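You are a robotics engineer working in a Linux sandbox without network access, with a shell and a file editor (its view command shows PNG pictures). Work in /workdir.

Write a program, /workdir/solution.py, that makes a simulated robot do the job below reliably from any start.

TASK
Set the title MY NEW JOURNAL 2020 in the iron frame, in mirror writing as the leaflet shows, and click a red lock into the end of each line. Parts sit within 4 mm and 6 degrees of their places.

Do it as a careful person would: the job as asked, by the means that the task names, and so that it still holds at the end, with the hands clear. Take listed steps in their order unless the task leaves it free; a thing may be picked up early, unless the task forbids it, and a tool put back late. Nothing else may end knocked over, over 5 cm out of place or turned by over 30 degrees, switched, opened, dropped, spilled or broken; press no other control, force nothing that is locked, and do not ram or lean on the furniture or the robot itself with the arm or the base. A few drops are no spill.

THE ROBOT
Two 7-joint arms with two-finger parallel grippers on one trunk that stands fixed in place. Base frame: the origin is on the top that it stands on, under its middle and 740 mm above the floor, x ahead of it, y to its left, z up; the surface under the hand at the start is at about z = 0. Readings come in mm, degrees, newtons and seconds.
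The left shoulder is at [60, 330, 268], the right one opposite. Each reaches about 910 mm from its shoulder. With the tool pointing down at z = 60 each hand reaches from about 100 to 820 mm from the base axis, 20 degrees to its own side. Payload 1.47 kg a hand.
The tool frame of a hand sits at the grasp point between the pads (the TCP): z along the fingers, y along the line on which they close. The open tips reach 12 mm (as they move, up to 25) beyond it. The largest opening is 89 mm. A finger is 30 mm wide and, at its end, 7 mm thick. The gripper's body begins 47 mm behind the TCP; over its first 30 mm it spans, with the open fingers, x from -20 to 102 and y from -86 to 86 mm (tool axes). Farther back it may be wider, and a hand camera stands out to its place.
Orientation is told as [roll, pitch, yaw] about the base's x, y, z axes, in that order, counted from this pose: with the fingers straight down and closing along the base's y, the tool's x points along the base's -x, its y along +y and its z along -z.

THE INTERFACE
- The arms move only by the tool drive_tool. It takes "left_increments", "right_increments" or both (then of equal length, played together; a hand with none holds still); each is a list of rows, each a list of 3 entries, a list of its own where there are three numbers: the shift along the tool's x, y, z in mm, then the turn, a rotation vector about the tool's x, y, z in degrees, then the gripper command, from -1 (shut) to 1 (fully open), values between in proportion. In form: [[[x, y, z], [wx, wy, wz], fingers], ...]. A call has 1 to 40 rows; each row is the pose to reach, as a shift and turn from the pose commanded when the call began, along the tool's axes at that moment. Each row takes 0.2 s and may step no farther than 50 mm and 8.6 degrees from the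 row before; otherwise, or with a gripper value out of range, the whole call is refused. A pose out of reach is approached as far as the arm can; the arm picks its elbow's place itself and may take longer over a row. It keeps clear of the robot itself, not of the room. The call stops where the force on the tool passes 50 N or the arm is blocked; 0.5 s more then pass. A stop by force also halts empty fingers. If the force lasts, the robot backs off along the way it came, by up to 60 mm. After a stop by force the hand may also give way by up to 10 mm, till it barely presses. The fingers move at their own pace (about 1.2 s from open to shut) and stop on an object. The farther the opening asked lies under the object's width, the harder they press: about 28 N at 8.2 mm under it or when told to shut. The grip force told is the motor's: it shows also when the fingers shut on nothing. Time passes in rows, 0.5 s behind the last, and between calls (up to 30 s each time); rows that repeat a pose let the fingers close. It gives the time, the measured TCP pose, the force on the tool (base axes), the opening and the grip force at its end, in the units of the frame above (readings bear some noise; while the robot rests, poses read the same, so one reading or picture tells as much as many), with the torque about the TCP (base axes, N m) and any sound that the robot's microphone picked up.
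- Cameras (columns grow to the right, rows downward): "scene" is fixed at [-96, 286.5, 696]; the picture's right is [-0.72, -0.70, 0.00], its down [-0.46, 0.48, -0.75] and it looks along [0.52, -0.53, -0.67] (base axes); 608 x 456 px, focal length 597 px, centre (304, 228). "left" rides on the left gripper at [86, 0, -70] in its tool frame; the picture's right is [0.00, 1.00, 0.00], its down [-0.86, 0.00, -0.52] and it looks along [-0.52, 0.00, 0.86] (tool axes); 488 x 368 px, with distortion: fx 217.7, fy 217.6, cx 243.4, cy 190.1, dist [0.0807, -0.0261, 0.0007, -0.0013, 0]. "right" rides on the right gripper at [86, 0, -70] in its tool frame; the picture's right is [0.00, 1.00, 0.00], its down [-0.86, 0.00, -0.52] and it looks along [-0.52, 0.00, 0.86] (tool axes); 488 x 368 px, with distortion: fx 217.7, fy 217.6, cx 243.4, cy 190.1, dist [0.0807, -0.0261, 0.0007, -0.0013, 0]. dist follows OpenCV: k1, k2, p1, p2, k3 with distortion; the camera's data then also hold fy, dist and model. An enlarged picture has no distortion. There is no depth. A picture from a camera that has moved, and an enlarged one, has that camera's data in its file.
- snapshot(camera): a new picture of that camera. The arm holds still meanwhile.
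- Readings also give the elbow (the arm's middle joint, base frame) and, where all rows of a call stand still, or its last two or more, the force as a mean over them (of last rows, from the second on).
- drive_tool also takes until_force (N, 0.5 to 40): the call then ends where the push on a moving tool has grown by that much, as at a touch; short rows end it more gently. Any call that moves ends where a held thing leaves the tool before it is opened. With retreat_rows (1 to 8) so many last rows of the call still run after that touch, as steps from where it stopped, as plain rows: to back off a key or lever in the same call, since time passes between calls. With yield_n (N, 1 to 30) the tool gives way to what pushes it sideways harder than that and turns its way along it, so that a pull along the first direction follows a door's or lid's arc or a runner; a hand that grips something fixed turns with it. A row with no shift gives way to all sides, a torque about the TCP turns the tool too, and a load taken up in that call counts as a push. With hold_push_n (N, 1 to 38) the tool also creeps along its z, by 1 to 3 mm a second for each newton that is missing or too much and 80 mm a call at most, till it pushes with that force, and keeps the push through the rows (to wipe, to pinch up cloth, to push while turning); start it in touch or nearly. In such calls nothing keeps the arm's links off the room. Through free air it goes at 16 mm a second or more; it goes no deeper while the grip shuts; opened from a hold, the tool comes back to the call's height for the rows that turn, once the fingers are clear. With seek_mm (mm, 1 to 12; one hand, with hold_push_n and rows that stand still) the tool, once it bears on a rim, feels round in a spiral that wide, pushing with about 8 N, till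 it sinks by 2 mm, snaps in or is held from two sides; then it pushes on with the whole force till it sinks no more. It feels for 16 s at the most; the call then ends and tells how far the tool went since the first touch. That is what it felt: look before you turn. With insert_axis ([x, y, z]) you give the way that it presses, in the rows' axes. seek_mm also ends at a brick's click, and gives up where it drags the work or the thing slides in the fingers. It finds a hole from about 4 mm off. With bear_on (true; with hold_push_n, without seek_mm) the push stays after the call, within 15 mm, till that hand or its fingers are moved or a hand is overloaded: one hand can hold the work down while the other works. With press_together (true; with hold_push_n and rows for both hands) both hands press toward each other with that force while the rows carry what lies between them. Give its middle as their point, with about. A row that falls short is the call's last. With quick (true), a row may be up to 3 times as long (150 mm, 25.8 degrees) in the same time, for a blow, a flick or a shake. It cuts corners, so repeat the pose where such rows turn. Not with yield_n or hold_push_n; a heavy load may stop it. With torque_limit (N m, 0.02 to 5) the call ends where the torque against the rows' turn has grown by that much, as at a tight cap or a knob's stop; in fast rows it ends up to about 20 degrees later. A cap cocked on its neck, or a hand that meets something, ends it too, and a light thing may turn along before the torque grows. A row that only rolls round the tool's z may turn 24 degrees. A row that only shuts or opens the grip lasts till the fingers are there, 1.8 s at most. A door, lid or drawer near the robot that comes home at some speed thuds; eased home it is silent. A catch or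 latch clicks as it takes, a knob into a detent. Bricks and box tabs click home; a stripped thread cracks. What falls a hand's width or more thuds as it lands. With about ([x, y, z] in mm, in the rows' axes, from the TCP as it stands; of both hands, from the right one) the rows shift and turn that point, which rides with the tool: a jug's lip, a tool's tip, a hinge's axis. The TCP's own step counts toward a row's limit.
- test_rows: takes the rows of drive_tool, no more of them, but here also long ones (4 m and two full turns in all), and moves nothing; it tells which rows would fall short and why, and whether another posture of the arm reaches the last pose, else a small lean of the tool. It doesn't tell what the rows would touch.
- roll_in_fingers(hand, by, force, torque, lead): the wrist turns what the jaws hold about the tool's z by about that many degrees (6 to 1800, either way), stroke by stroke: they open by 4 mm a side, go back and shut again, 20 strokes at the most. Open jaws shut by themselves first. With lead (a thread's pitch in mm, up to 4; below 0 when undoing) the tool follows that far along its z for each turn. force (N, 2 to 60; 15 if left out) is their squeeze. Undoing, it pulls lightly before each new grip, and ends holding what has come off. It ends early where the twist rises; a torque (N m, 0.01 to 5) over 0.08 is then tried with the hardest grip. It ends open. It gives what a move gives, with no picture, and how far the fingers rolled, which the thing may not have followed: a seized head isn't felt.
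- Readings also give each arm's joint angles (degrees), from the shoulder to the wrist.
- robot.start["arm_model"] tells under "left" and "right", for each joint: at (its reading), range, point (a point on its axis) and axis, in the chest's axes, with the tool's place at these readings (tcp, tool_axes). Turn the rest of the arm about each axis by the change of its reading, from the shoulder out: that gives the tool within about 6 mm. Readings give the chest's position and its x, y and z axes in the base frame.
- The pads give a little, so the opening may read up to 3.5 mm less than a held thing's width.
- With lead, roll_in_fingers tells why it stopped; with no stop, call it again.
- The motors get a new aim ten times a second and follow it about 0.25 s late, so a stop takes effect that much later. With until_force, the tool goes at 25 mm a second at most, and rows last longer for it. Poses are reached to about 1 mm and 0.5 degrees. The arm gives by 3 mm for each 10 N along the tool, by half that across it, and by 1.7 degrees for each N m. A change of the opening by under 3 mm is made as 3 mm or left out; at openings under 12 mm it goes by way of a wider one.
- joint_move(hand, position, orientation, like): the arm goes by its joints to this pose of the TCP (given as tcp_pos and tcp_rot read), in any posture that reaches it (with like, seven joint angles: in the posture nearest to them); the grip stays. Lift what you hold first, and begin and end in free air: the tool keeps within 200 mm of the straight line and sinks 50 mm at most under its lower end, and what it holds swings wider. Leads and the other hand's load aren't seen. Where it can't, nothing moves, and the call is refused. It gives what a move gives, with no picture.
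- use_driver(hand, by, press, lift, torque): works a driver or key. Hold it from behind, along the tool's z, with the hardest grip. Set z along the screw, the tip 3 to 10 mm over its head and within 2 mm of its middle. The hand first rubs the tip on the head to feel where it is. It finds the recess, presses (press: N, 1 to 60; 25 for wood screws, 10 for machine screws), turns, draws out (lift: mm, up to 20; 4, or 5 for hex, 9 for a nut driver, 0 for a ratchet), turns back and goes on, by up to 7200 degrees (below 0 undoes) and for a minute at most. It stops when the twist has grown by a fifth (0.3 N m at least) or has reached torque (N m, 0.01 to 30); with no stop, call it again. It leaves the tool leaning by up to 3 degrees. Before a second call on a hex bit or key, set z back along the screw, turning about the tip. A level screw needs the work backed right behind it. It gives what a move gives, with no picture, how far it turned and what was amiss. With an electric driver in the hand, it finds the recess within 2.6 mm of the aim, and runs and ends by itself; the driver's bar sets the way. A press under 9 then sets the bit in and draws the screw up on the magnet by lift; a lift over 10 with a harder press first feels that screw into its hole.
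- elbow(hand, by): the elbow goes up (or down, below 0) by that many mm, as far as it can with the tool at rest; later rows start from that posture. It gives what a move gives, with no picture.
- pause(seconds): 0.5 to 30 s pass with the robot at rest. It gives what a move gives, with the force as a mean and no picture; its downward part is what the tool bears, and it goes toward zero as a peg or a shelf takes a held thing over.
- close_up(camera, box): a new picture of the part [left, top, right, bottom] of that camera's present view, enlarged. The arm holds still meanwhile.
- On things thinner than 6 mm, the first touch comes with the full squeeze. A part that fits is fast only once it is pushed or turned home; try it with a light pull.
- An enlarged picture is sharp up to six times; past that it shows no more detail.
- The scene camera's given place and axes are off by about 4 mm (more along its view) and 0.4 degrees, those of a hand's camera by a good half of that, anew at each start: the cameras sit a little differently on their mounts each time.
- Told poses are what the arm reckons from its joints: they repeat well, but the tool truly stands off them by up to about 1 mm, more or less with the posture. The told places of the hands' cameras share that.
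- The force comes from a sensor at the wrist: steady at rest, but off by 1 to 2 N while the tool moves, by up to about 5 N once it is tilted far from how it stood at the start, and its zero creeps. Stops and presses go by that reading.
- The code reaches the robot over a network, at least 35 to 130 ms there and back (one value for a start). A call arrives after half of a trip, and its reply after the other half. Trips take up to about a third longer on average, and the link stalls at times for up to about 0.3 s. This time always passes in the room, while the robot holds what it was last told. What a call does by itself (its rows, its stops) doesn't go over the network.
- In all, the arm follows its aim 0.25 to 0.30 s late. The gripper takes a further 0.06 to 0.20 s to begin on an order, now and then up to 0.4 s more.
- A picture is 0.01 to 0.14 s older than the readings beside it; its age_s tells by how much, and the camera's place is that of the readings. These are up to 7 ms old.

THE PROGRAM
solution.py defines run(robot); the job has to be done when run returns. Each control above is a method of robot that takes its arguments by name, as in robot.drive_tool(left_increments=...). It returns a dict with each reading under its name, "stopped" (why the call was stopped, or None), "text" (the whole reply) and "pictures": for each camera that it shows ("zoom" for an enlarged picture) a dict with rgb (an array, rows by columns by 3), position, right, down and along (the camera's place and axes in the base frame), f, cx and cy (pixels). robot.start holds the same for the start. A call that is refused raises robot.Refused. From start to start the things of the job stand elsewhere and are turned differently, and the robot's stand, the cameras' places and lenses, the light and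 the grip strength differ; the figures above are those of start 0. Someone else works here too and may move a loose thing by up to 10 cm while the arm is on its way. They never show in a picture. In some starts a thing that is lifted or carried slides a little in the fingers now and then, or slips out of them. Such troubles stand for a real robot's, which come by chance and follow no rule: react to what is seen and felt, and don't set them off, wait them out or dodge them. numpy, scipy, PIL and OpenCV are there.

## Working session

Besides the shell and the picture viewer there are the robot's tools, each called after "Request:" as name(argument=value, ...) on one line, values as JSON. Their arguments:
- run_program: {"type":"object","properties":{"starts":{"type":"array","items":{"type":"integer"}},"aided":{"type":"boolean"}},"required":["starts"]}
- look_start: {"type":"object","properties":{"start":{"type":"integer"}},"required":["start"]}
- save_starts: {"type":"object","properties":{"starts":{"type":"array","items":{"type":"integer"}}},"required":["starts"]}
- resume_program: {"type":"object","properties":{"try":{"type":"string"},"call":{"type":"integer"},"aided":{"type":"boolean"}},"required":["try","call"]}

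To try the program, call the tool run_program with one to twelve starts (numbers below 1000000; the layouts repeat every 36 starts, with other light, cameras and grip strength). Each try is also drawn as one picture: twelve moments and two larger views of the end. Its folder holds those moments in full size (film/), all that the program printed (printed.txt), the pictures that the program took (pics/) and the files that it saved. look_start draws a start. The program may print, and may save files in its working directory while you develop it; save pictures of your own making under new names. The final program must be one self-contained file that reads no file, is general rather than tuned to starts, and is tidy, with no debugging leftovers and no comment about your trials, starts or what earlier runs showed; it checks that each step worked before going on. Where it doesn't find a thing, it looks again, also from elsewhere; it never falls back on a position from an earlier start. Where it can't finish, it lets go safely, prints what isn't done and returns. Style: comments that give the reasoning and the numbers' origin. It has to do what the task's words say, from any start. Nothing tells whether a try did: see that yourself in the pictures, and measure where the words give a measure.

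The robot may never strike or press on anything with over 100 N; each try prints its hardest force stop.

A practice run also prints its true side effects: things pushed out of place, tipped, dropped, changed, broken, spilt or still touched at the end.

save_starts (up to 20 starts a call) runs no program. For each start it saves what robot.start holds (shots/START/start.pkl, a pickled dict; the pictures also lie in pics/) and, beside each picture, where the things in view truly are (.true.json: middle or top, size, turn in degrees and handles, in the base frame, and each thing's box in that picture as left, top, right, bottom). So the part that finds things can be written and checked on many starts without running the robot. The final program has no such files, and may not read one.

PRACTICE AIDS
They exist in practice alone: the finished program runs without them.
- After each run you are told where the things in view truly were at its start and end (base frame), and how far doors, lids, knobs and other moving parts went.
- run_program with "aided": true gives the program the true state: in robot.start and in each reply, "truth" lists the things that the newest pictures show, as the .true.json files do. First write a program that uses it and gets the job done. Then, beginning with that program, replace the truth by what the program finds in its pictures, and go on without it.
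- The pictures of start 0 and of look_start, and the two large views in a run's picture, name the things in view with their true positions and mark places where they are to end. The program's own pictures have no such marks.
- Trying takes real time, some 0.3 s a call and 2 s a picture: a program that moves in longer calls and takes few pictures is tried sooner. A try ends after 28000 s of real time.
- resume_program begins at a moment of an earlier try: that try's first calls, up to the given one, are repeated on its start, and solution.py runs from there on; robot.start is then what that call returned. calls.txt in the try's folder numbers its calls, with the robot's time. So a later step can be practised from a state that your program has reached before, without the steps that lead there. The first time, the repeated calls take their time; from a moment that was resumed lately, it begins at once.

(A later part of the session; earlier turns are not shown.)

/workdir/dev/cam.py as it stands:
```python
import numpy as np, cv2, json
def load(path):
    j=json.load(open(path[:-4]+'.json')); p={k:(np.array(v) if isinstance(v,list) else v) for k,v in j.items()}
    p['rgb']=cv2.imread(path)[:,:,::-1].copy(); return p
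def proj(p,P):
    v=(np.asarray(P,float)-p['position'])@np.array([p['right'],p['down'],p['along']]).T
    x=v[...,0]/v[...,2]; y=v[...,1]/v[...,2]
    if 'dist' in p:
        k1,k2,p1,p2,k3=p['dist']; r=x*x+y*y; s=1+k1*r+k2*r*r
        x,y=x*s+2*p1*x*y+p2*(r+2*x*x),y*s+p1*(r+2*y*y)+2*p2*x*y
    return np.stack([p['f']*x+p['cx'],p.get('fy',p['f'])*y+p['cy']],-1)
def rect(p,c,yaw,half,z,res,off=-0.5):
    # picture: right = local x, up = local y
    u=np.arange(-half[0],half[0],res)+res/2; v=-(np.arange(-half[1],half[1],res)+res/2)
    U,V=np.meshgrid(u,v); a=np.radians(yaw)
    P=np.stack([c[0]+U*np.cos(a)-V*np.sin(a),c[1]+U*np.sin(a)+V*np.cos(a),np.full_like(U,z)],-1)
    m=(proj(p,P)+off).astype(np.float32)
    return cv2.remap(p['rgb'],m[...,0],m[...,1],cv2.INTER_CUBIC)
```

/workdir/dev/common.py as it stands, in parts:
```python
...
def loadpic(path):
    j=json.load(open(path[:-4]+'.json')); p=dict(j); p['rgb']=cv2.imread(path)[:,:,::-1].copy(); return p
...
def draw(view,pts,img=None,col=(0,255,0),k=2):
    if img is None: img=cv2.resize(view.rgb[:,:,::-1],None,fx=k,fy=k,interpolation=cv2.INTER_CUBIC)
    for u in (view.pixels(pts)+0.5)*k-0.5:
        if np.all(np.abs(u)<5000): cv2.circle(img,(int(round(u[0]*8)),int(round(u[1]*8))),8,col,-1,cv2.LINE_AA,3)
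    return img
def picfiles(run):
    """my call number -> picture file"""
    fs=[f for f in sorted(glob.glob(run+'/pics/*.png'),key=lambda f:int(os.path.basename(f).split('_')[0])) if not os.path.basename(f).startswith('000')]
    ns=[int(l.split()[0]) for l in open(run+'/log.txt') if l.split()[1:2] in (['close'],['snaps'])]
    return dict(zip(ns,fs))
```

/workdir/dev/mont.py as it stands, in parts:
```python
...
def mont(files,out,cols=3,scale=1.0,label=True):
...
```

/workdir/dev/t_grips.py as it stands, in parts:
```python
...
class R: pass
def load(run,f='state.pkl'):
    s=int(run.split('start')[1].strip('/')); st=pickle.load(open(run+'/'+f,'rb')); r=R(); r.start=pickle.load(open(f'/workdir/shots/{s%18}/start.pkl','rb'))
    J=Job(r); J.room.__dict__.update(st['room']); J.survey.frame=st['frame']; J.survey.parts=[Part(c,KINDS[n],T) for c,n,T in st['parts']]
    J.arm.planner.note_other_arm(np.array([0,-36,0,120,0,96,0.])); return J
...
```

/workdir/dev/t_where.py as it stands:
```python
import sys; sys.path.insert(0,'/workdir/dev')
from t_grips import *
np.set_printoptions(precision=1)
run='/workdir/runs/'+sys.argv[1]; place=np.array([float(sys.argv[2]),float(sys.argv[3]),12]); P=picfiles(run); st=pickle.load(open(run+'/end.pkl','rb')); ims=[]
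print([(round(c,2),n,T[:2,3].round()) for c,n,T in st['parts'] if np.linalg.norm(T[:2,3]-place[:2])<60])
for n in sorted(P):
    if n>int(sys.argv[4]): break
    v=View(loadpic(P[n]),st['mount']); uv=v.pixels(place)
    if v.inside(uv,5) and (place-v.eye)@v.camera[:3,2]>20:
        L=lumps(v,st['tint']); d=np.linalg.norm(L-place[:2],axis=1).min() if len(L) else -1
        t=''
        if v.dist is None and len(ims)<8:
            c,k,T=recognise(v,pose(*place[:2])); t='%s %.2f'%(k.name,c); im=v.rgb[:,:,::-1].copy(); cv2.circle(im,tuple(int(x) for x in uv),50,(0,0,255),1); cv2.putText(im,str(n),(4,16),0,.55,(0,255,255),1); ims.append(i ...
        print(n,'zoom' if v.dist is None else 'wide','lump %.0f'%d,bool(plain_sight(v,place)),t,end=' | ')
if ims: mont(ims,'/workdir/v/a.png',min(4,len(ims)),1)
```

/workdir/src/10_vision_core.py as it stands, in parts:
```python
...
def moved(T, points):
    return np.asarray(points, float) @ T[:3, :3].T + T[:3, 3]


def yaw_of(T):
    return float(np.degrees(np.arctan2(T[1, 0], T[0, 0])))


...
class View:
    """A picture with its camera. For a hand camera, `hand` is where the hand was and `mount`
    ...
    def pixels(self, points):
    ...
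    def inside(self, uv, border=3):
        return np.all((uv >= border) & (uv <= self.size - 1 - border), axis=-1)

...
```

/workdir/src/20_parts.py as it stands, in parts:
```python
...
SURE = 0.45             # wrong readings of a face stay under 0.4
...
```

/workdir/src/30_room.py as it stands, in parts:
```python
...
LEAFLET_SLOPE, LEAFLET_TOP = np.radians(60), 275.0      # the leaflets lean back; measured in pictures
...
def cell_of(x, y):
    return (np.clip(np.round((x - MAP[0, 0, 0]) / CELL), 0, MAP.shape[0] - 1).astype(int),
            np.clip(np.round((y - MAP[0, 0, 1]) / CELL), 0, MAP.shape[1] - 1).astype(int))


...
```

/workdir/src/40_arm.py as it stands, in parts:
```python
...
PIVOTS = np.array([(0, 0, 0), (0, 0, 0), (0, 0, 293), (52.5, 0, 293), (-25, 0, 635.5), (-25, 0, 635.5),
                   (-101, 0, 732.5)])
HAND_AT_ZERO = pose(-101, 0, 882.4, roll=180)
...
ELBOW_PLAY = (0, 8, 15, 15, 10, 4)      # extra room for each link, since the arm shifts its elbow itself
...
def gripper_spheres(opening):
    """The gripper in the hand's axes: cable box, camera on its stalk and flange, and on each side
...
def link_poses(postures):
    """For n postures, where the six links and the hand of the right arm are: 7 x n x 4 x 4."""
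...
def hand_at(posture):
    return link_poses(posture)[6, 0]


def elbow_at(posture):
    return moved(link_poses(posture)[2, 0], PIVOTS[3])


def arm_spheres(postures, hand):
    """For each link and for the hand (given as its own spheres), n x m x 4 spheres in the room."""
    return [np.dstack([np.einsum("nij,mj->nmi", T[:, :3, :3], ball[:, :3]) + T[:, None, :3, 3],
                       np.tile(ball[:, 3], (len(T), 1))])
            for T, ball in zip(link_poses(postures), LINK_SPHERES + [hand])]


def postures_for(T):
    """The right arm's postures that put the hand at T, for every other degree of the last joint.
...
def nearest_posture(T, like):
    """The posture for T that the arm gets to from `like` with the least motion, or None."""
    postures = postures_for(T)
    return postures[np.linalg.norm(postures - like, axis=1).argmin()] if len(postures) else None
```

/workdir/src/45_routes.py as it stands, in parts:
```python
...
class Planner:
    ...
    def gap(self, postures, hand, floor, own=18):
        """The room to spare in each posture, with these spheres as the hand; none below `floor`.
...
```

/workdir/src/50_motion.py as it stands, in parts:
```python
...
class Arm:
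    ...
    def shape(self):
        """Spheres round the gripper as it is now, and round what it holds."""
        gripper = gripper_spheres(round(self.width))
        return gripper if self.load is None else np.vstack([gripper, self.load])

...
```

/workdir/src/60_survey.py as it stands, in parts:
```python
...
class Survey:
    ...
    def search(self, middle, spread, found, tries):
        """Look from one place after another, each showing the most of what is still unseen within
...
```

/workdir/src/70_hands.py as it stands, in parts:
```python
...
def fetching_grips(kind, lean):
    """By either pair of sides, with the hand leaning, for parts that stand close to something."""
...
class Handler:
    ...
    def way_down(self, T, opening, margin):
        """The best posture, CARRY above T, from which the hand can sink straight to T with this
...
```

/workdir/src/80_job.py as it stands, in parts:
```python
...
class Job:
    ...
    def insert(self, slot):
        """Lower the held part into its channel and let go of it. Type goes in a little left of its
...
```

View /workdir/v/b.png

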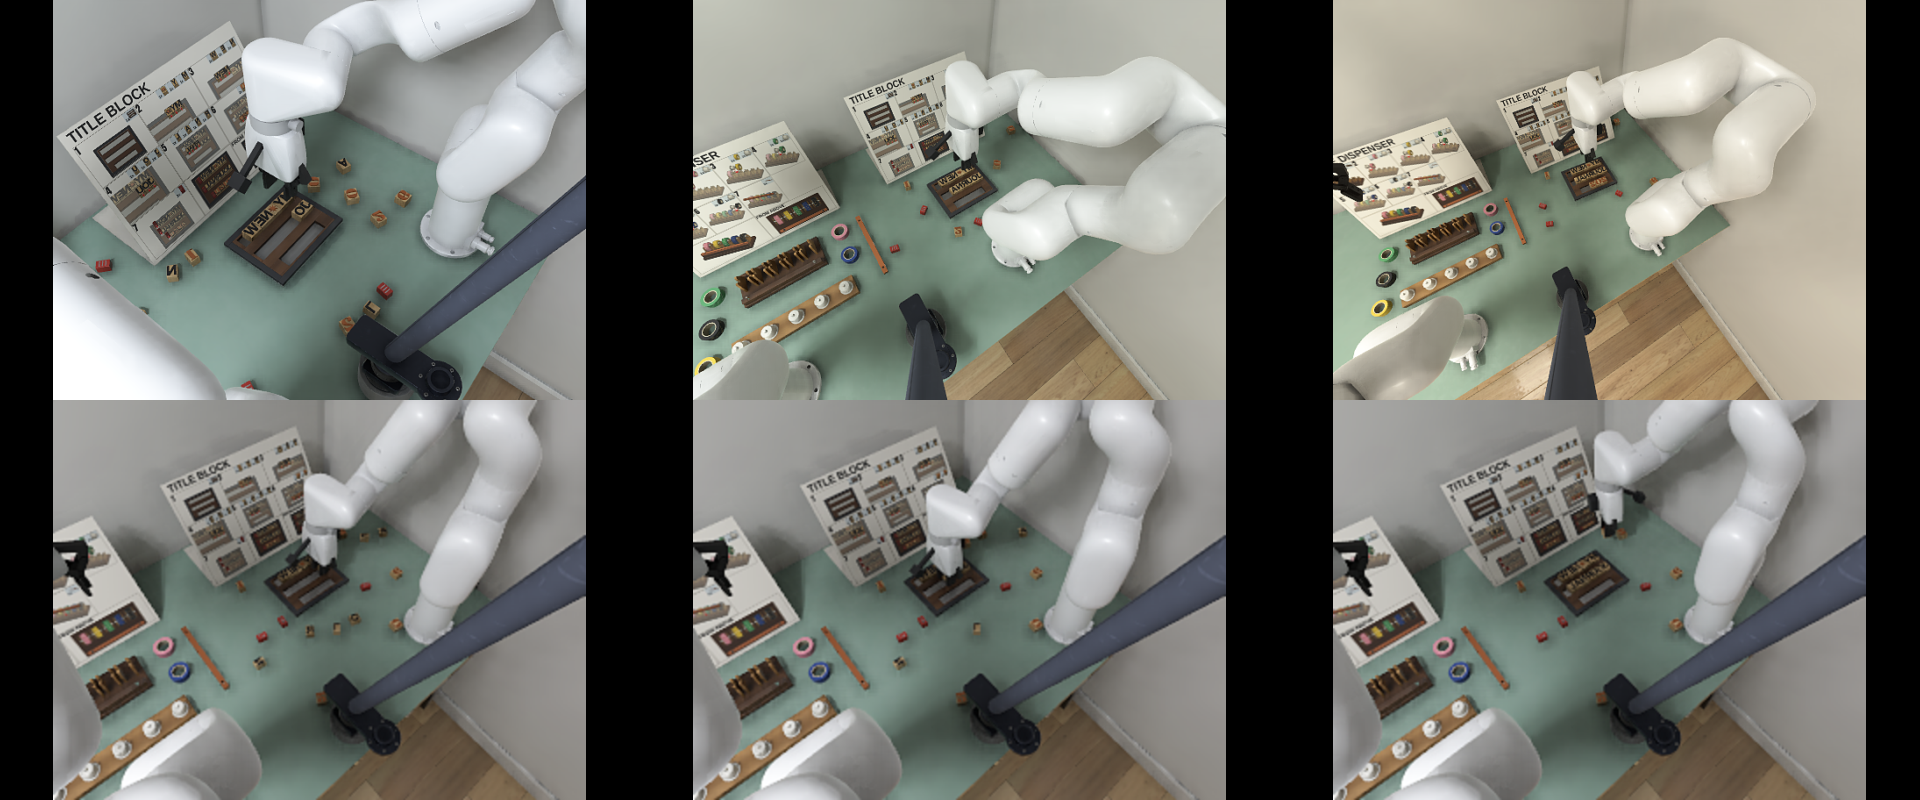

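View /workdir/v/a.png

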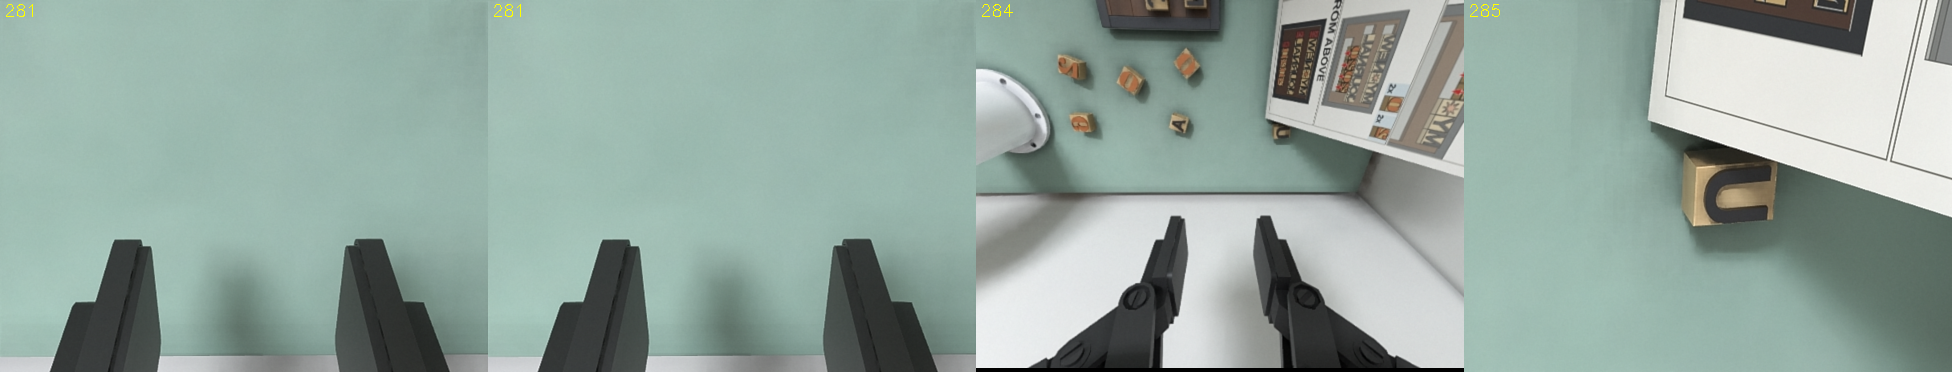

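```bash
cd /workdir; cat > dev/t_drift.py <<'E'
import sys,re; sys.path.insert(0,'/workdir/dev')
from t_grips import *
np.set_printoptions(precision=0)
rows=[]
for f in sorted(glob.glob('runs/01[679]*/log.txt')):
    q=None
    for l in open(f):
        m=re.search(r' q\[([^]]*)\]',l)
        if not m: continue
        new=np.array(eval(m.group(1)),float); 
        if ' joint ' in l:
            new=new+eval(re.search(r'dq(\[[^]]*\])',l).group(1)); q=new; continue
        if q is not None:
            T0,T1=hand_at(q),hand_at(new); pred=nearest_posture(T1,q)
            if pred is not None: rows.append((np.linalg.norm(elbow_at(pred)-elbow_at(new)),f[5:16],int(l.split()[0]),q,new,pred,T1[:3,3]-T0[:3,3],elbow_at(new)-elbow_at(pred)))
        q=new
rows.sort(key=lambda r:-r[0]); print(len(rows),np.percentile([r[0] for r in rows],[50,90,99,99.7]))
for r in rows[:40]: print('%.0f'%r[0],*r[1:5],'d',r[6],'e',r[7])
E
python3 dev/t_drift.py
```

```text
6947 [ 1.  4. 16. 31.]
88 019_start3/ 371 [-104.    5.   78.  154.  -11.   26.  -73.] [-133.   10.  106.  153.  -19.   31.  -68.] d [ 4. -3. 23.] e [-36. -80.  -2.]
80 017_start2/ 230 [ 152.   55. -102.  172.  -94.  -78.   24.] [150.  52. -98. 174. -92. -75.  22.] d [ -5. -11. -16.] e [-43.  39. -55.]
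76 016_start5/ 50 [ 46. -43. -31. 178. -30.  45. 121.] [ 45. -32. -33. 180. -33.  32. 122.] d [ -2.  -1. -33.] e [-23.  65.  30.]
76 016_start5/ 51 [ 45. -32. -33. 180. -33.  32. 122.] [ 45. -32. -33. 180. -33.  32. 122.] d [0. 0. 0.] e [-23.  65.  30.]
70 016_start5/ 508 [  4. -40. -21. 178. -21.  42. -29.] [  4. -29. -23. 180. -23.  29. -29.] d [ -2.   3. -35.] e [16. 65. 21.]
70 016_start5/ 509 [  4. -29. -23. 180. -23.  29. -29.] [  4. -29. -23. 180. -23.  29. -29.] d [0. 0. 0.] e [16. 65. 21.]
66 017_start2/ 324 [ 37.   4.  -2. 148.   0.  28. 125.] [ 37.   0.  -2. 147.   0.  33. 125.] d [ 1.  2. 25.] e [ 64. -18.   0.]
66 017_start2/ 327 [ 37.   0.  -2. 147.   0.  33. 125.] [ 37.   0.  -2. 147.   0.  33. 125.] d [0. 0. 0.] e [ 64. -18.   0.]
57 019_start11 354 [ 28.  -2.   0. 152.   0.  30. 118.] [ 28.   0.   0. 152.   0.  28. 118.] d [  1.   1. -10.] e [ 50. -28.   0.]
41 017_start2/ 534 [ 64.  14. -69. 148.  27.  29. -35.] [  97.   13. -104.  148.   21.   37.  -30.] d [-6.  0. 42.] e [ -6. -39.  12.]
41 016_start3/ 161 [ 70.   8. -47. 145.  13.  29. 102.] [ 71.   0. -50. 145.   0.  35. 112.] d [-5. -8. 29.] e [ 15. -38.   3.]
40 019_start12 315 [ -4.  -1.   0. 152.   0.  30.  84.] [ -4.   0.   0. 152.   0.  28.  84.] d [ 5. -0. -4.] e [17. 35.  0.]
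37 019_start12 201 [-26. -39. -23. 178. -22.  41. 103.] [-27. -28. -25. 179. -24.  29. 103.] d [ -2.  -5. -31.] e [26. 25.  9.]
37 019_start12 202 [-27. -28. -25. 179. -24.  29. 103.] [-27. -28. -25. 179. -24.  29. 103.] d [0. 0. 0.] e [26. 25.  9.]
36 019_start13 566 [ 62.  13. -68. 148.  26.  29. 134.] [  94.   13. -103.  148.   22.   38.  137.] d [-11.  -6.  38.] e [ -7. -34.  10.]
35 017_start2/ 260 [ 29.   0.   0. 152.   0.  28. 119.] [ 29.   0.   0. 152.   0.  28. 120.] d [0. 0. 0.] e [ 26. -23.   0.]
35 019_start12 598 [ 24. -39.  24. 177.  23.  41. 111.] [ 24. -28.  26. 179.  25.  29. 111.] d [ -5.  -5. -36.] e [ 23. -24.   9.]
35 019_start12 599 [ 24. -28.  26. 179.  25.  29. 111.] [ 24. -28.  26. 179.  25.  29. 111.] d [0. 0. 0.] e [ 23. -24.   9.]
33 017_start6/ 364 [ 13.   8. -23. 146.   7.  28.  17.] [ 13.   0. -24. 145.   0.  36.  22.] d [ 1. -1. 45.] e [ -6. -33.   2.]
32 019_start17 221 [ -3.  -1.  -4. 152.   0.  29.  84.] [ -3.   0.  -4. 152.   0.  28.  84.] d [ 0. -0. -5.] e [14. 29.  0.]
32 017_start8/ 456 [ 19.   7. -26. 147.  24.  59.  14.] [ 18.   0. -27. 147.  19.  64.  19.] d [-1. -6. 34.] e [ -6. -31.   2.]
31 016_start3/ 148 [ 47.  20. -64. 143.  34.  33. -94.] [ 66.  13. -85. 143.  21.  38. -85.] d [ 1.  1. 44.] e [-11. -28.   9.]
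31 017_start9/ 609 [ 82.   7. -28. 145.  10.  53.   4.] [ 81.   0. -29. 144.   5.  59.   8.] d [10. -2. 38.] e [ 24. -19.   2.]
31 017_start2/ 259 [ 30.   1.   0. 152.   0.  28. 120.] [ 29.   0.   0. 152.   0.  28. 119.] d [ 6. -3.  6.] e [ 22. -21.   0.]
30 019_start3/ 423 [ 30.   0.   6. 144.   0.  36. 126.] [ 30.   0.   6. 145.   0.  35. 126.] d [-3. -2. -5.] e [-10.  29.  -0.]
29 017_start3/ 122 [ 47.  20. -64. 143.  34.  33. -95.] [ 66.  14. -86. 143.  22.  38. -86.] d [-1. -7. 45.] e [-10. -26.   9.]
29 019_start3/ 130 [ 47.  20. -64. 143.  34.  33. -94.] [ 66.  14. -86. 143.  22.  38. -86.] d [-1. -7. 45.] e [-10. -26.   9.]
28 019_start14 195 [ -9. -24.  72. 150.  31.  55. -11.] [-25. -16.  91. 152.  28.  44.  -7.] d [ -6.  -1. -44.] e [ 24. -12.   9.]
28 017_start2/ 233 [142.  48. -85. 175. -82. -71.  13.] [ 153.   52. -103.  173.  -96.  -76.   25.] d [-2. -0. 45.] e [-13.  14. -21.]
28 016_start5/ 120 [-22.   6.  -1. 145.   0.  29.  67.] [-21.   0.  -2. 144.   0.  36.  67.] d [-0.  0. 38.] e [17. 22.  0.]
28 016_start5/ 123 [-21.   0.  -2. 144.   0.  36.  67.] [-21.   0.  -2. 144.   0.  36.  67.] d [0. 0. 0.] e [17. 22.  0.]
25 016_start5/ 480 [-16.  -4.   6. 149.   1.  35.  80.] [-16.   0.   6. 150.   0.  30.  80.] d [ -1.   0. -25.] e [10. 23.  0.]
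25 016_start5/ 491 [-16.  -4.   6. 149.   1.  35.  79.] [-16.   0.   6. 150.   0.  30.  80.] d [ -1.   0. -25.] e [10. 23.  0.]
25 016_start0/ 72 [  14.    7.  -14.  146.    4.   27. -140.] [  14.    0.  -14.  145.    0.   36. -137.] d [-5.  3. 40.] e [ -0. -25.   1.]
24 017_start3/ 427 [  2.   7.  -8. 146.   2.  27.   7.] [  2.   0.  -8. 144.   0.  35.   8.] d [ 8.  1. 48.] e [ -3. -24.   1.]
24 016_start0/ 155 [-95. -18.  78. 153.   2.  61. 148.] [-115.  -15.   98.  154.    0.   55.  152.] d [ -6.   1. -32.] e [ -6. -22.   7.]
22 019_start13 76 [ -2.  -7.  -2. 156. -39.  41. -52.] [ -2.   0.  -3. 156. -45.  35. -46.] d [ -1.   3. -35.] e [ -1. -22.   1.]
22 017_start3/ 359 [-101.    5.   75.  154.  -11.   26.  -73.] [-88. -16.  66. 152.  25.  38. -99.] d [ 0. -3. 45.] e [ 9. 19. -5.]
22 019_start10 419 [ 30.   7.  15. 144.   1.  53.   6.] [ 30.   0.  15. 144.   3.  60.   4.] d [-4. -4. 38.] e [-15.  15.   1.]
21 016_start2/ 494 [ 67.  15. -71. 148.  30.  30. 144.] [  94.   17. -100.  148.   27.   38.  145.] d [-5. -4. 40.] e [ -3. -20.   7.]
```

```bash
cd /workdir; cat > dev/t_map.py <<'E'
import sys; sys.path.insert(0,'/workdir/dev')
from t_grips import *
ims=[]
for r in sys.argv[1:]:
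    st=pickle.load(open(f'runs/{r}/end.pkl','rb')); R=st['room']; im=np.uint8(np.dstack([R['table']*90,R['table']*160,R['table']*90]))
    for j,f in enumerate(R['foot']):
        if np.isfinite(f): im[cell_of(f,0)[0],j]=(0,0,255)
    im[:,cell_of(0,R['wall'])[1]]=(255,0,0); im[cell_of(R['back'],0)[0]]=(255,0,0)
    im=cv2.resize(im,None,fx=2,fy=2,interpolation=0)
    for c,n,T in st['parts']:
        i,j=cell_of(*T[:2,3]); cv2.circle(im,(int(j)*2,int(i)*2),10,(0,255,255) if c>SURE else (255,0,255),1)
    ims.append(im[::-1,::-1][30:,260:1100].copy())
mont(ims,'/workdir/v/a.png',2,1)
E
python3 dev/t_map.py 019_start14 019_start16 019_start3 019_start15; python3 dev/t_where.py 019_start16 605 -537 0 | head -1
```

```text
[(0.59, '0', array([ 605., -537.]))]
```

View /workdir/v/a.png

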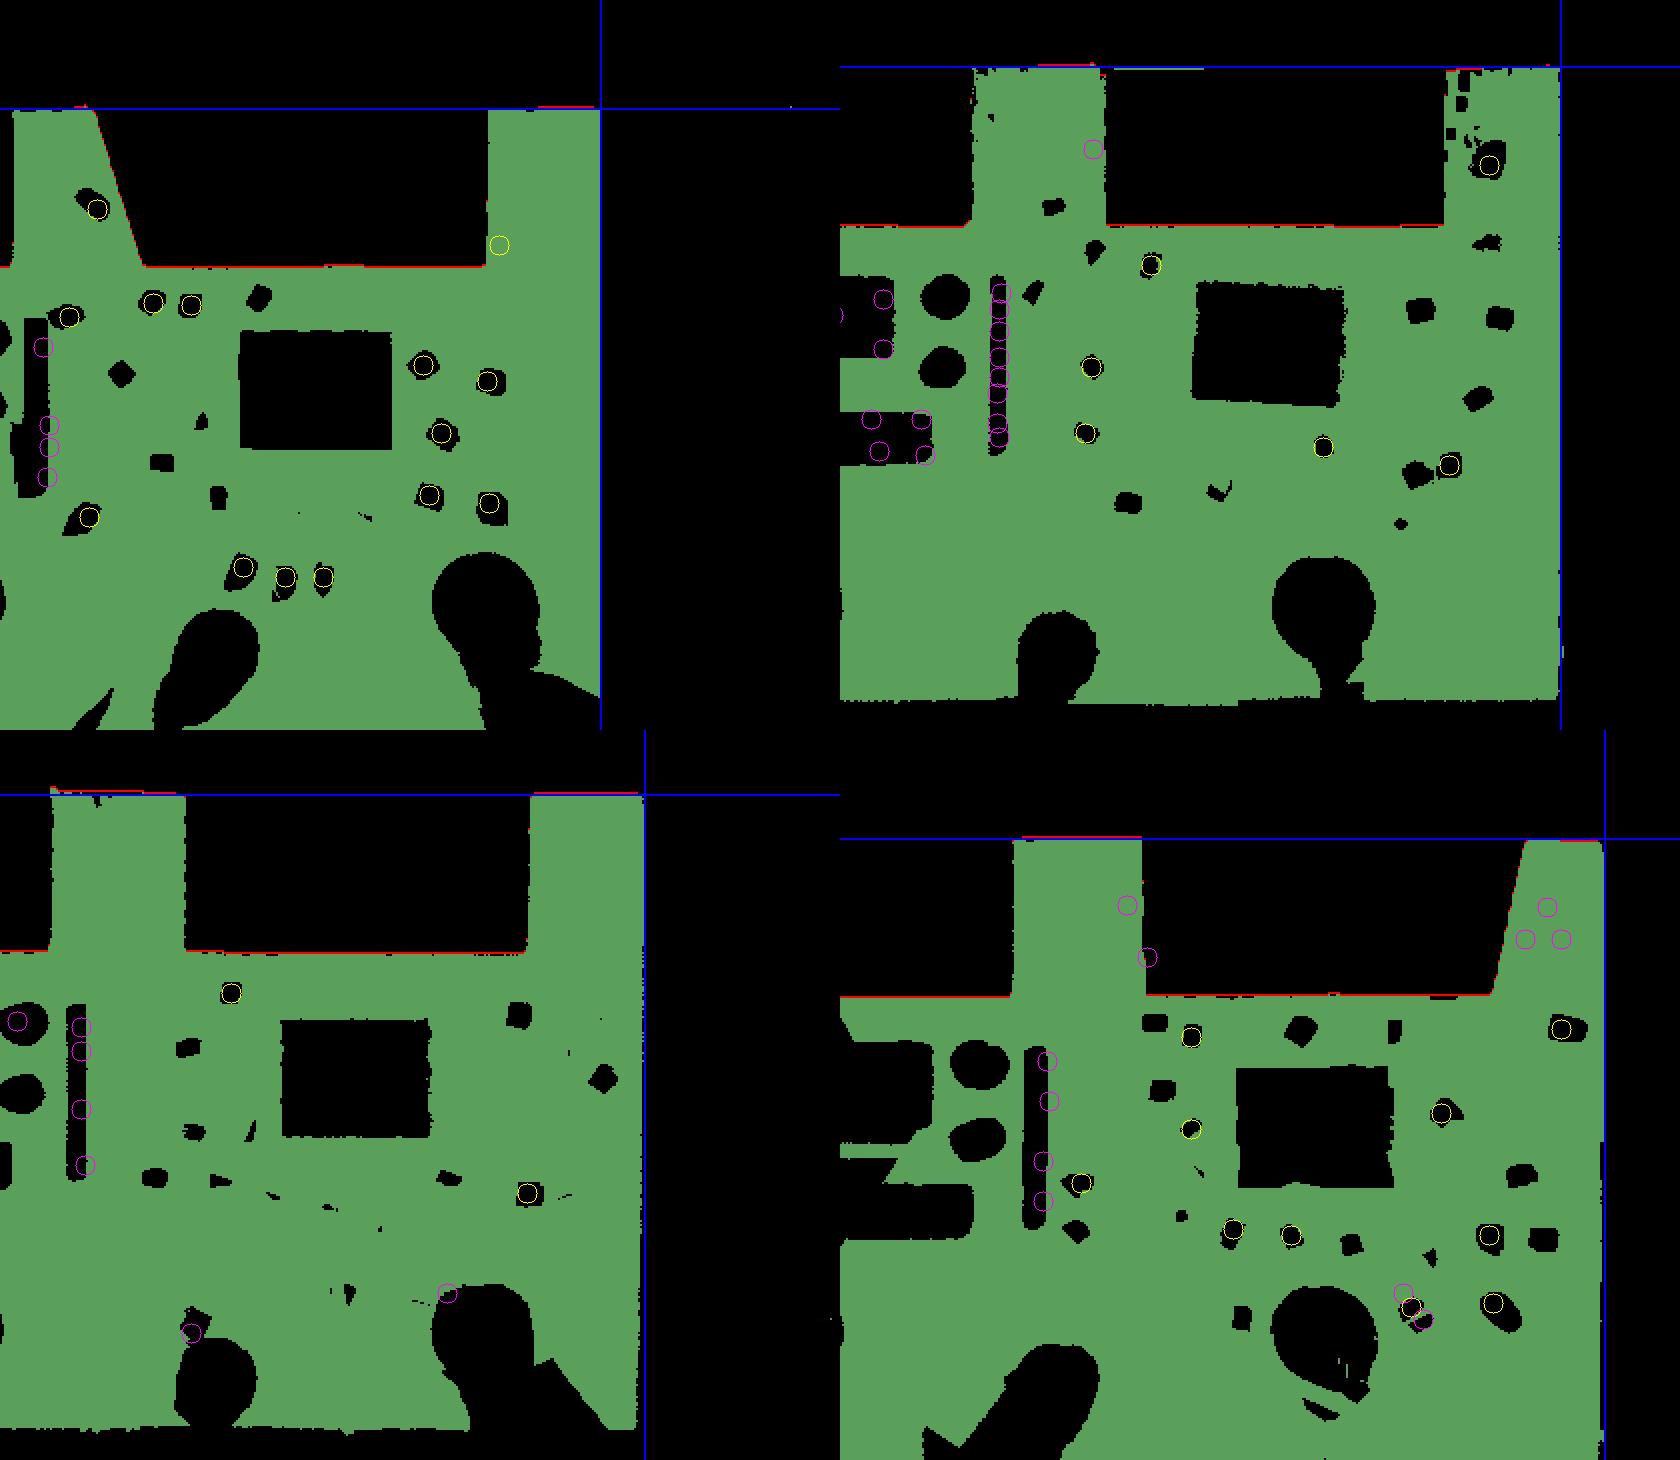

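```bash
cd /workdir; cat > dev/t_why.py <<'E'
import sys; sys.path.insert(0,'/workdir/dev')
from t_grips import *
np.set_printoptions(precision=0)
def parts_of_gap(P,q,hand):
    links=arm_spheres(q,hand); out={}
    R=P.room
    for i,(l,play) in enumerate(zip(links,ELBOW_PLAY+(0,))):
        x,y,z,r=l[0].T; r=r+play
        out['wall%d'%i]=(y-R.wall-r).min(); out['back%d'%i]=(R.back-x-r).min()
        slope=R.leaflet_gap[cell_of(x-np.minimum(z,LEAFLET_TOP)/np.tan(LEAFLET_SLOPE),y)]; g=np.hypot(slope,np.maximum(z-LEAFLET_TOP,0))-r
        out['leaf%d.%d'%(i,g.argmin())]=g.min(); out['floor%d'%i]=(z-r).min()+10
    return [(k,round(v)) for k,v in sorted(out.items(),key=lambda kv:kv[1])[:3]]
if __name__=='__main__':
  for run,name in (('019_start14','U'),('019_start16','0')):
    J=load('runs/'+run,'end.pkl'); H=J.handler; S=J.survey; P=J.arm.planner
    p=[p for p in S.parts if p.kind.name==name and p.sure][0]; kind=p.kind; best=[]
    for lean in (0,12,24,34,45):
        for g in fetching_grips(kind,lean):
            T=p.T@g.hand; q=postures_for(T)
            if not len(q): continue
            hand=gripper_spheres(round(g.size+8)); gp=P.gap(q,hand,-5,8); k=gp.argmax()
            w=H.way_down(T,g.size+8,-2)
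            best.append((round(max(gp[k],-999)),lean,round(yaw_of(T)),(T[:3,2]*100).round().tolist(),q[k].round().tolist(),parts_of_gap(P,q[k],hand),w and round(w[0])))
    print(run); [print('  ',b) for b in sorted(best,key=lambda b:-b[0])[:6]]
  J=load('runs/019_start3','end.pkl'); print(J.room.wall)
  for q in ([-87,-16,66,152,26,37,-100],[-104,5,78,154,-11,26,-73],[-133,10,106,153,-19,31,-68],[-134,12,110,154,-22,33,-65],[-137,16,117,154,-29,38,-60],[-143,16,125,154,-27,40,-61]): print(parts_of_gap(J.arm.planner,np.array(q,float),gripper_spheres(26)),elbow_at(np.array(q,float)))
E
python3 dev/t_why.py
```

```text
019_start14
   (4, 12, -85, [2.0, -21.0, 98.0], [63.0, 105.0, -100.0, 125.0, 103.0, 117.0, -152.0], [('leaf6.57', 4), ('floor6', 15), ('wall5', 24)], 415)
   (1, 12, -85, [2.0, -21.0, 98.0], [64.0, 105.0, -100.0, 125.0, 103.0, 117.0, -152.0], [('leaf6.57', 1), ('floor6', 15), ('wall5', 26)], 540)
   (-4, 45, 5, [-70.0, -6.0, 71.0], [-18.0, 9.0, 14.0, 149.0, 166.0, 23.0, 4.0], [('leaf6.57', -4), ('wall3', -3), ('floor6', 16)], None)
   (-4, 45, -175, [-70.0, -6.0, 71.0], [-4.0, 9.0, -0.0, 149.0, 164.0, 23.0, -172.0], [('leaf6.22', -4), ('wall3', 10), ('floor6', 16)], None)
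   (-5, 0, -85, [-0.0, 0.0, 100.0], [44.0, 79.0, -84.0, 104.0, -99.0, -81.0, 26.0], [('leaf6.46', -5), ('wall5', 2), ('leaf4.10', 14)], None)
   (-5, 0, 95, [-0.0, 0.0, 100.0], [44.0, 79.0, -84.0, 104.0, -99.0, -81.0, -154.0], [('leaf6.11', -5), ('wall5', 2), ('wall6', 6)], None)
019_start16
   (-4, 45, 173, [-70.0, 9.0, 71.0], [-53.0, 32.0, 30.0, 117.0, 163.0, 8.0, 172.0], [('leaf6.17', -4), ('wall3', -1), ('floor6', 16)], None)
   (-4, 45, -7, [-70.0, 9.0, 71.0], [-53.0, 32.0, 30.0, 117.0, 163.0, 8.0, -8.0], [('leaf6.52', -4), ('wall3', -1), ('floor6', 16)], None)
   (-5, 45, 173, [-70.0, 9.0, 71.0], [-53.0, 33.0, 30.0, 115.0, 165.0, 7.0, 170.0], [('leaf6.17', -5), ('wall3', -4), ('floor6', 16)], None)
   (-5, 45, -7, [-70.0, 9.0, 71.0], [-53.0, 33.0, 30.0, 115.0, 165.0, 7.0, -10.0], [('leaf6.52', -5), ('wall3', -4), ('floor6', 16)], None)
   (-7, 34, 173, [-55.0, 7.0, 83.0], [-45.0, 36.0, 18.0, 105.0, -158.0, -10.0, 134.0], [('leaf6.18', -7), ('wall3', -7), ('wall5', -1)], None)
   (-7, 34, -7, [-55.0, 7.0, 83.0], [-45.0, 36.0, 18.0, 105.0, -158.0, -10.0, -46.0], [('leaf6.53', -7), ('wall3', -7), ('wall5', -1)], None)
-532.5
[('wall6', 9), ('wall5', 16), ('wall4', 23)] [ 105. -267.  556.]
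[('wall4', -22), ('wall3', -5), ('wall6', 8)] [ 101. -378.  559.]
[('wall4', -32), ('wall3', -18), ('wall5', 4)] [  72. -391.  559.]
[('wall4', -19), ('wall3', -18), ('wall5', 18)] [  65. -395.  558.]
[('wall3', -21), ('wall4', -8), ('wall5', 34)] [  50. -404.  556.]
[('wall3', -11), ('wall4', 1), ('wall5', 43)] [  44. -396.  558.]
```

```bash
cd /workdir; cat > dev/t_drift2.py <<'E'
import sys,re; sys.path.insert(0,'/workdir/dev')
from t_grips import *
np.set_printoptions(precision=0)
def jac(q):
    L=link_poses(q); T=L[6,0]; J=np.zeros((6,7))
    for j in range(7):
        F=L[j,0] if j<6 else T@np.linalg.inv(HAND_AT_ZERO)
        a=F[:3,2-j%2]; p=moved(F,PIVOTS[j]); J[:3,j]=np.cross(a,T[:3,3]-p); J[3:,j]=a
    return J,T
def follow(q,T1,W,n=15):
    q=q.copy(); T0=hand_at(q)
    for k in range(1,n+3):
        J,T=jac(q); s=min(k/n,1); p=T0[:3,3]+s*(T1[:3,3]-T0[:3,3]); R=T0[:3,:3]@Rotation.from_rotvec(s*Rotation.from_matrix(T0[:3,:3].T@T1[:3,:3]).as_rotvec()).as_matrix()
        e=np.r_[p-T[:3,3],Rotation.from_matrix(R@T[:3,:3].T).as_rotvec()]
        q+=np.degrees(W*(np.linalg.pinv(J*W)@e))
    return q
D=[]
for f in sorted(glob.glob('runs/01[679]*/log.txt')):
    q=None
    for l in open(f):
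        m=re.search(r' q\[([^]]*)\]',l)
        if not m: continue
        new=np.array(eval(m.group(1)),float); 
        if ' joint ' in l:
            new=new+eval(re.search(r'dq(\[[^]]*\])',l).group(1)); q=new; continue
        if q is not None and np.abs(q[[2,4]]).max()>30 and np.abs(new-q).max()>5: D.append((f[5:16],int(l.split()[0]),q,new))
        q=new
print(len(D))
for W in ([1]*7,[.5,.5,.7,.7,1,1,1],[1,1,1,1,.6,.6,.6],[1,1,1,1,2,2,2]):
    E=[(np.linalg.norm(elbow_at(p:=follow(d[2],hand_at(d[3]),np.array(W,float)))-elbow_at(d[3])),d,p) for d in D]
    print(W,np.percentile([e[0] for e in E],[50,90,99,100]))
    if W==[1]*7:
        for e,d,p in sorted(E,key=lambda e:-e[0])[:16]: print('  %.0f'%e,*d,p)
E
python3 dev/t_drift2.py
```

```text
128
[1, 1, 1, 1, 1, 1, 1] [ 1.  4. 10. 13.]
  13 019_start3/ 377 [-137.   16.  117.  154.  -29.   38.  -60.] [-142.   15.  124.  154.  -26.   39.  -61.] [-137.   17.  119.  154.  -29.   40.  -58.]
  10 019_start3/ 371 [-104.    5.   78.  154.  -11.   26.  -73.] [-133.   10.  106.  153.  -19.   31.  -68.] [-130.   12.  103.  153.  -23.   32.  -65.]
  9 019_start13 564 [  91.    8. -100.  148.   14.   34.  143.] [ 62.  13. -68. 148.  26.  29. 134.] [ 59.  11. -65. 148.  23.  28. 136.]
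  9 016_start3/ 278 [  4.   1.  65. 142.  -3.  61.  -3.] [  5.  15.  63. 143. -18.  56.  10.] [  8.  13.  60. 143. -16.  56.   8.]
  7 017_start3/ 254 [  3.   1.  66. 142.  -3.  61.  -3.] [  5.  15.  63. 143. -19.  56.  10.] [  8.  14.  60. 143. -17.  56.   9.]
  7 016_start0/ 157 [-115.  -15.   98.  154.    0.   55.  152.] [-91. -22.  74. 153.   5.  64. 145.] [-90. -21.  73. 153.   4.  64. 146.]
  7 016_start1/ 353 [ 109.   36. -132.  171. -153.   -8.   16.] [ 100.   28. -120.  171. -153.    2.   20.] [ 102.   27. -124.  172. -149.    3.   14.]
  7 017_start3/ 217 [115.   1. -50. 142.   2.  61.   1.] [119.  11. -52. 144.  12.  54.  -7.] [114.  10. -48. 144.  10.  54.  -6.]
  6 016_start2/ 494 [ 67.  15. -71. 148.  30.  30. 144.] [  94.   17. -100.  148.   27.   38.  145.] [  95.   16. -101.  148.   25.   37.  146.]
  6 017_start3/ 357 [-90. -13.  69. 152.  22.  34. -97.] [-102.    5.   76.  154.  -11.   26.  -74.] [-104.    6.   78.  154.  -13.   26.  -72.]
  5 017_start8/ 289 [109.   1. -45. 142.  -2.  49.  -8.] [112.  10. -47. 144.   8.  42. -15.] [108.   9. -43. 144.   7.  42. -14.]
  5 017_start2/ 534 [ 64.  14. -69. 148.  27.  29. -35.] [  97.   13. -104.  148.   21.   37.  -30.] [  96.   14. -103.  148.   22.   37.  -31.]
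  4 016_start5/ 337 [-106.   -1.   53.  143.    2.   61.    1.] [-108.   10.   54.  144.   -9.   54.   10.] [-105.    9.   51.  144.   -8.   54.    9.]
  4 019_start13 566 [ 62.  13. -68. 148.  26.  29. 134.] [  94.   13. -103.  148.   22.   38.  137.] [  95.   12. -104.  148.   21.   38.  138.]
  4 019_start14 277 [-110.  -18.  105.  149.   35.   31. -125.] [ -91.  -18.   84.  148.   30.   37. -122.] [ -91.  -19.   84.  148.   31.   37. -123.]
  4 017_start9/ 412 [-96. -19.  96. 154.  40.  31.   8.] [-78. -25.  76. 153.  39.  40.   9.] [-78. -26.  76. 153.  40.  40.   8.]
[0.5, 0.5, 0.7, 0.7, 1, 1, 1] [  3.  13. 128. 136.]
[1, 1, 1, 1, 0.6, 0.6, 0.6] [  5.  15.  66. 135.]
[1, 1, 1, 1, 2, 2, 2] [  4.  19. 130. 142.]
```

```bash
cd /workdir; cat > dev/t_wall.py <<'E'
import sys; sys.path.insert(0,'/workdir/dev')
from t_grips import *
ims=[]
for r in sys.argv[1:]:
    run='runs/'+r; st=pickle.load(open(run+'/end.pkl','rb')); R=st['room']; P=picfiles(run); got=[]
    for n in sorted(P):
        j=json.load(open(P[n][:-4]+'.json'))
        if j.get('dist') is None: continue
        v=View(loadpic(P[n]),st['mount']); c=np.array([[R['back'],R['wall'],z] for z in (0,120)],float)
        if v.inside(v.pixels(c),15).all() and ((c-v.eye)@v.camera[:3,2]).min()>50: got.append((n,v))
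    print(r,[(n,v.eye.round().tolist()) for n,v in got])
    for n,v in got[:2]:
        im=None
        for dx,dy,col in ((0,0,(0,255,0)),(20,-20,(0,0,255)),(0,-20,(255,0,0))):
            im=draw(v,[[R['back']+dx,R['wall']+dy,z] for z in range(0,250,12)],im,col,4)
        u=(v.pixels([R['back'],R['wall'],50.])*4).astype(int); u=np.clip(u,[240,240],np.array(im.shape[1::-1])-240)
        im=im[u[1]-240:u[1]+240,u[0]-240:u[0]+240]; im=np.uint8(np.clip((im-np.percentile(im,5))*255/(np.percentile(im,97)-np.percentile(im,5)),0,255)); ims.append(im)
mont(ims[:8],'/workdir/v/a.png',4,1)
E
python3 dev/t_wall.py 019_start14 019_start16 019_start3 019_start15 019_start12; cat dev/armfit.py
```

```text
019_start14 [(41, [308.0, -40.0, 380.0]), (284, [398.0, -242.0, 381.0])]
019_start16 []
019_start3 [(16, [236.0, -103.0, 379.0]), (46, [491.0, -108.0, 379.0]), (56, [345.0, -368.0, 380.0])]
019_start15 []
019_start12 []
import sys; sys.path.insert(0,'dev')
from cam import *; from mont import mont
from xlib import rvm, PT
import pickle
# link index (0 = after joint 1 ...), start, end, radius; zero posture, from the shoulder
CAPS=[(-1,(0,0,-250),(0,0,0),48),
(0,(0,-8,0),(0,30,0),48),
(1,(0,82,0),(0,82,115),48),(1,(0,82,112),(0,0,112),46),
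(2,(0,0,110),(0,0,210),45),(2,(0,0,210),(12,30,280),44),(2,(12,30,280),(52,25,293),45),
(3,(52,25,293),(52,-70,293),46),(3,(52,-70,293),(-25,-65,360),45),(3,(-25,-65,360),(-25,0,360),44),
(4,(-25,0,360),(-25,0,480),43),(4,(-25,0,480),(-25,-62,570),32),(4,(-25,-62,570),(-25,-58,635),38),
(5,(-25,-20,635),(-25,5,635),45),(5,(-25,0,635),(-101,0,640),42),(5,(-50,0,660),(-101,0,690),39),(5,(-101,0,640),(-101,0,720),39)]
def frames(q,sg=1):
    R=np.eye(3); p=np.array([60,-330.*sg,268]); F={-1:(R,p,PT[0])}
    for j in range(7):
        R=R@rvm([0,0,sg] if j%2==0 else [0,1,0],q[j]); F[j]=(R,p,PT[j]); p=p+R@(PT[j+1]-PT[j])
    return F
def over(p,q,sg=1,S=1.5):
    im=cv2.resize(p['rgb'][:,:,::-1],None,fx=S,fy=S); F=frames(q,sg)
    cols=[(0,0,255),(0,160,0),(255,0,0),(0,160,255),(255,0,255),(200,200,0),(0,0,0)]
    dirs=np.random.RandomState(0).randn(400,3); dirs/=np.linalg.norm(dirs,axis=1)[:,None]
    for l,a,b,r in CAPS:
        R,o,z=F[l]; pts=np.vstack([o+R@(np.array(c)-z)+r*dirs for c in (a,b)])
        if ((pts-p['position'])@p['along']).min()<50: continue
        cv2.polylines(im,[cv2.convexHull((proj(p,pts)*S).astype(np.int32))],True,cols[l+1],1,cv2.LINE_AA)
    return im
d='runs/009_start5/pics/'
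ims=[over(load(d+f),q) for f,q in (('008_zoom.png',[-1.1,-27.9,1.1,148.0,0.6,60.0,89.7]),('026_zoom.png',[-42.5,-10.5,-2.5,141.9,-0.8,48.7,-14.4]),('030_zoom.png',[-78.5,-12.0,-2.3,143.4,-0.6,48.6,-0.5]),('037_zoom.png',[52.2,-31.7,1.3,159.4,1.1,52.0,12.9]))]
for s in (7,16,3,6):
    st=pickle.load(open(f'shots/{s}/start.pkl','rb')); ims.append(over(st['pictures']['scene'],st['right_joint angles' if s==3 else 'left_joint angles'],1 if s==3 else -1,S=1.2))
mont([ims[k] for k in (1,2,3,4,5,6)],'v/a.png',3,scale=0.8)
```

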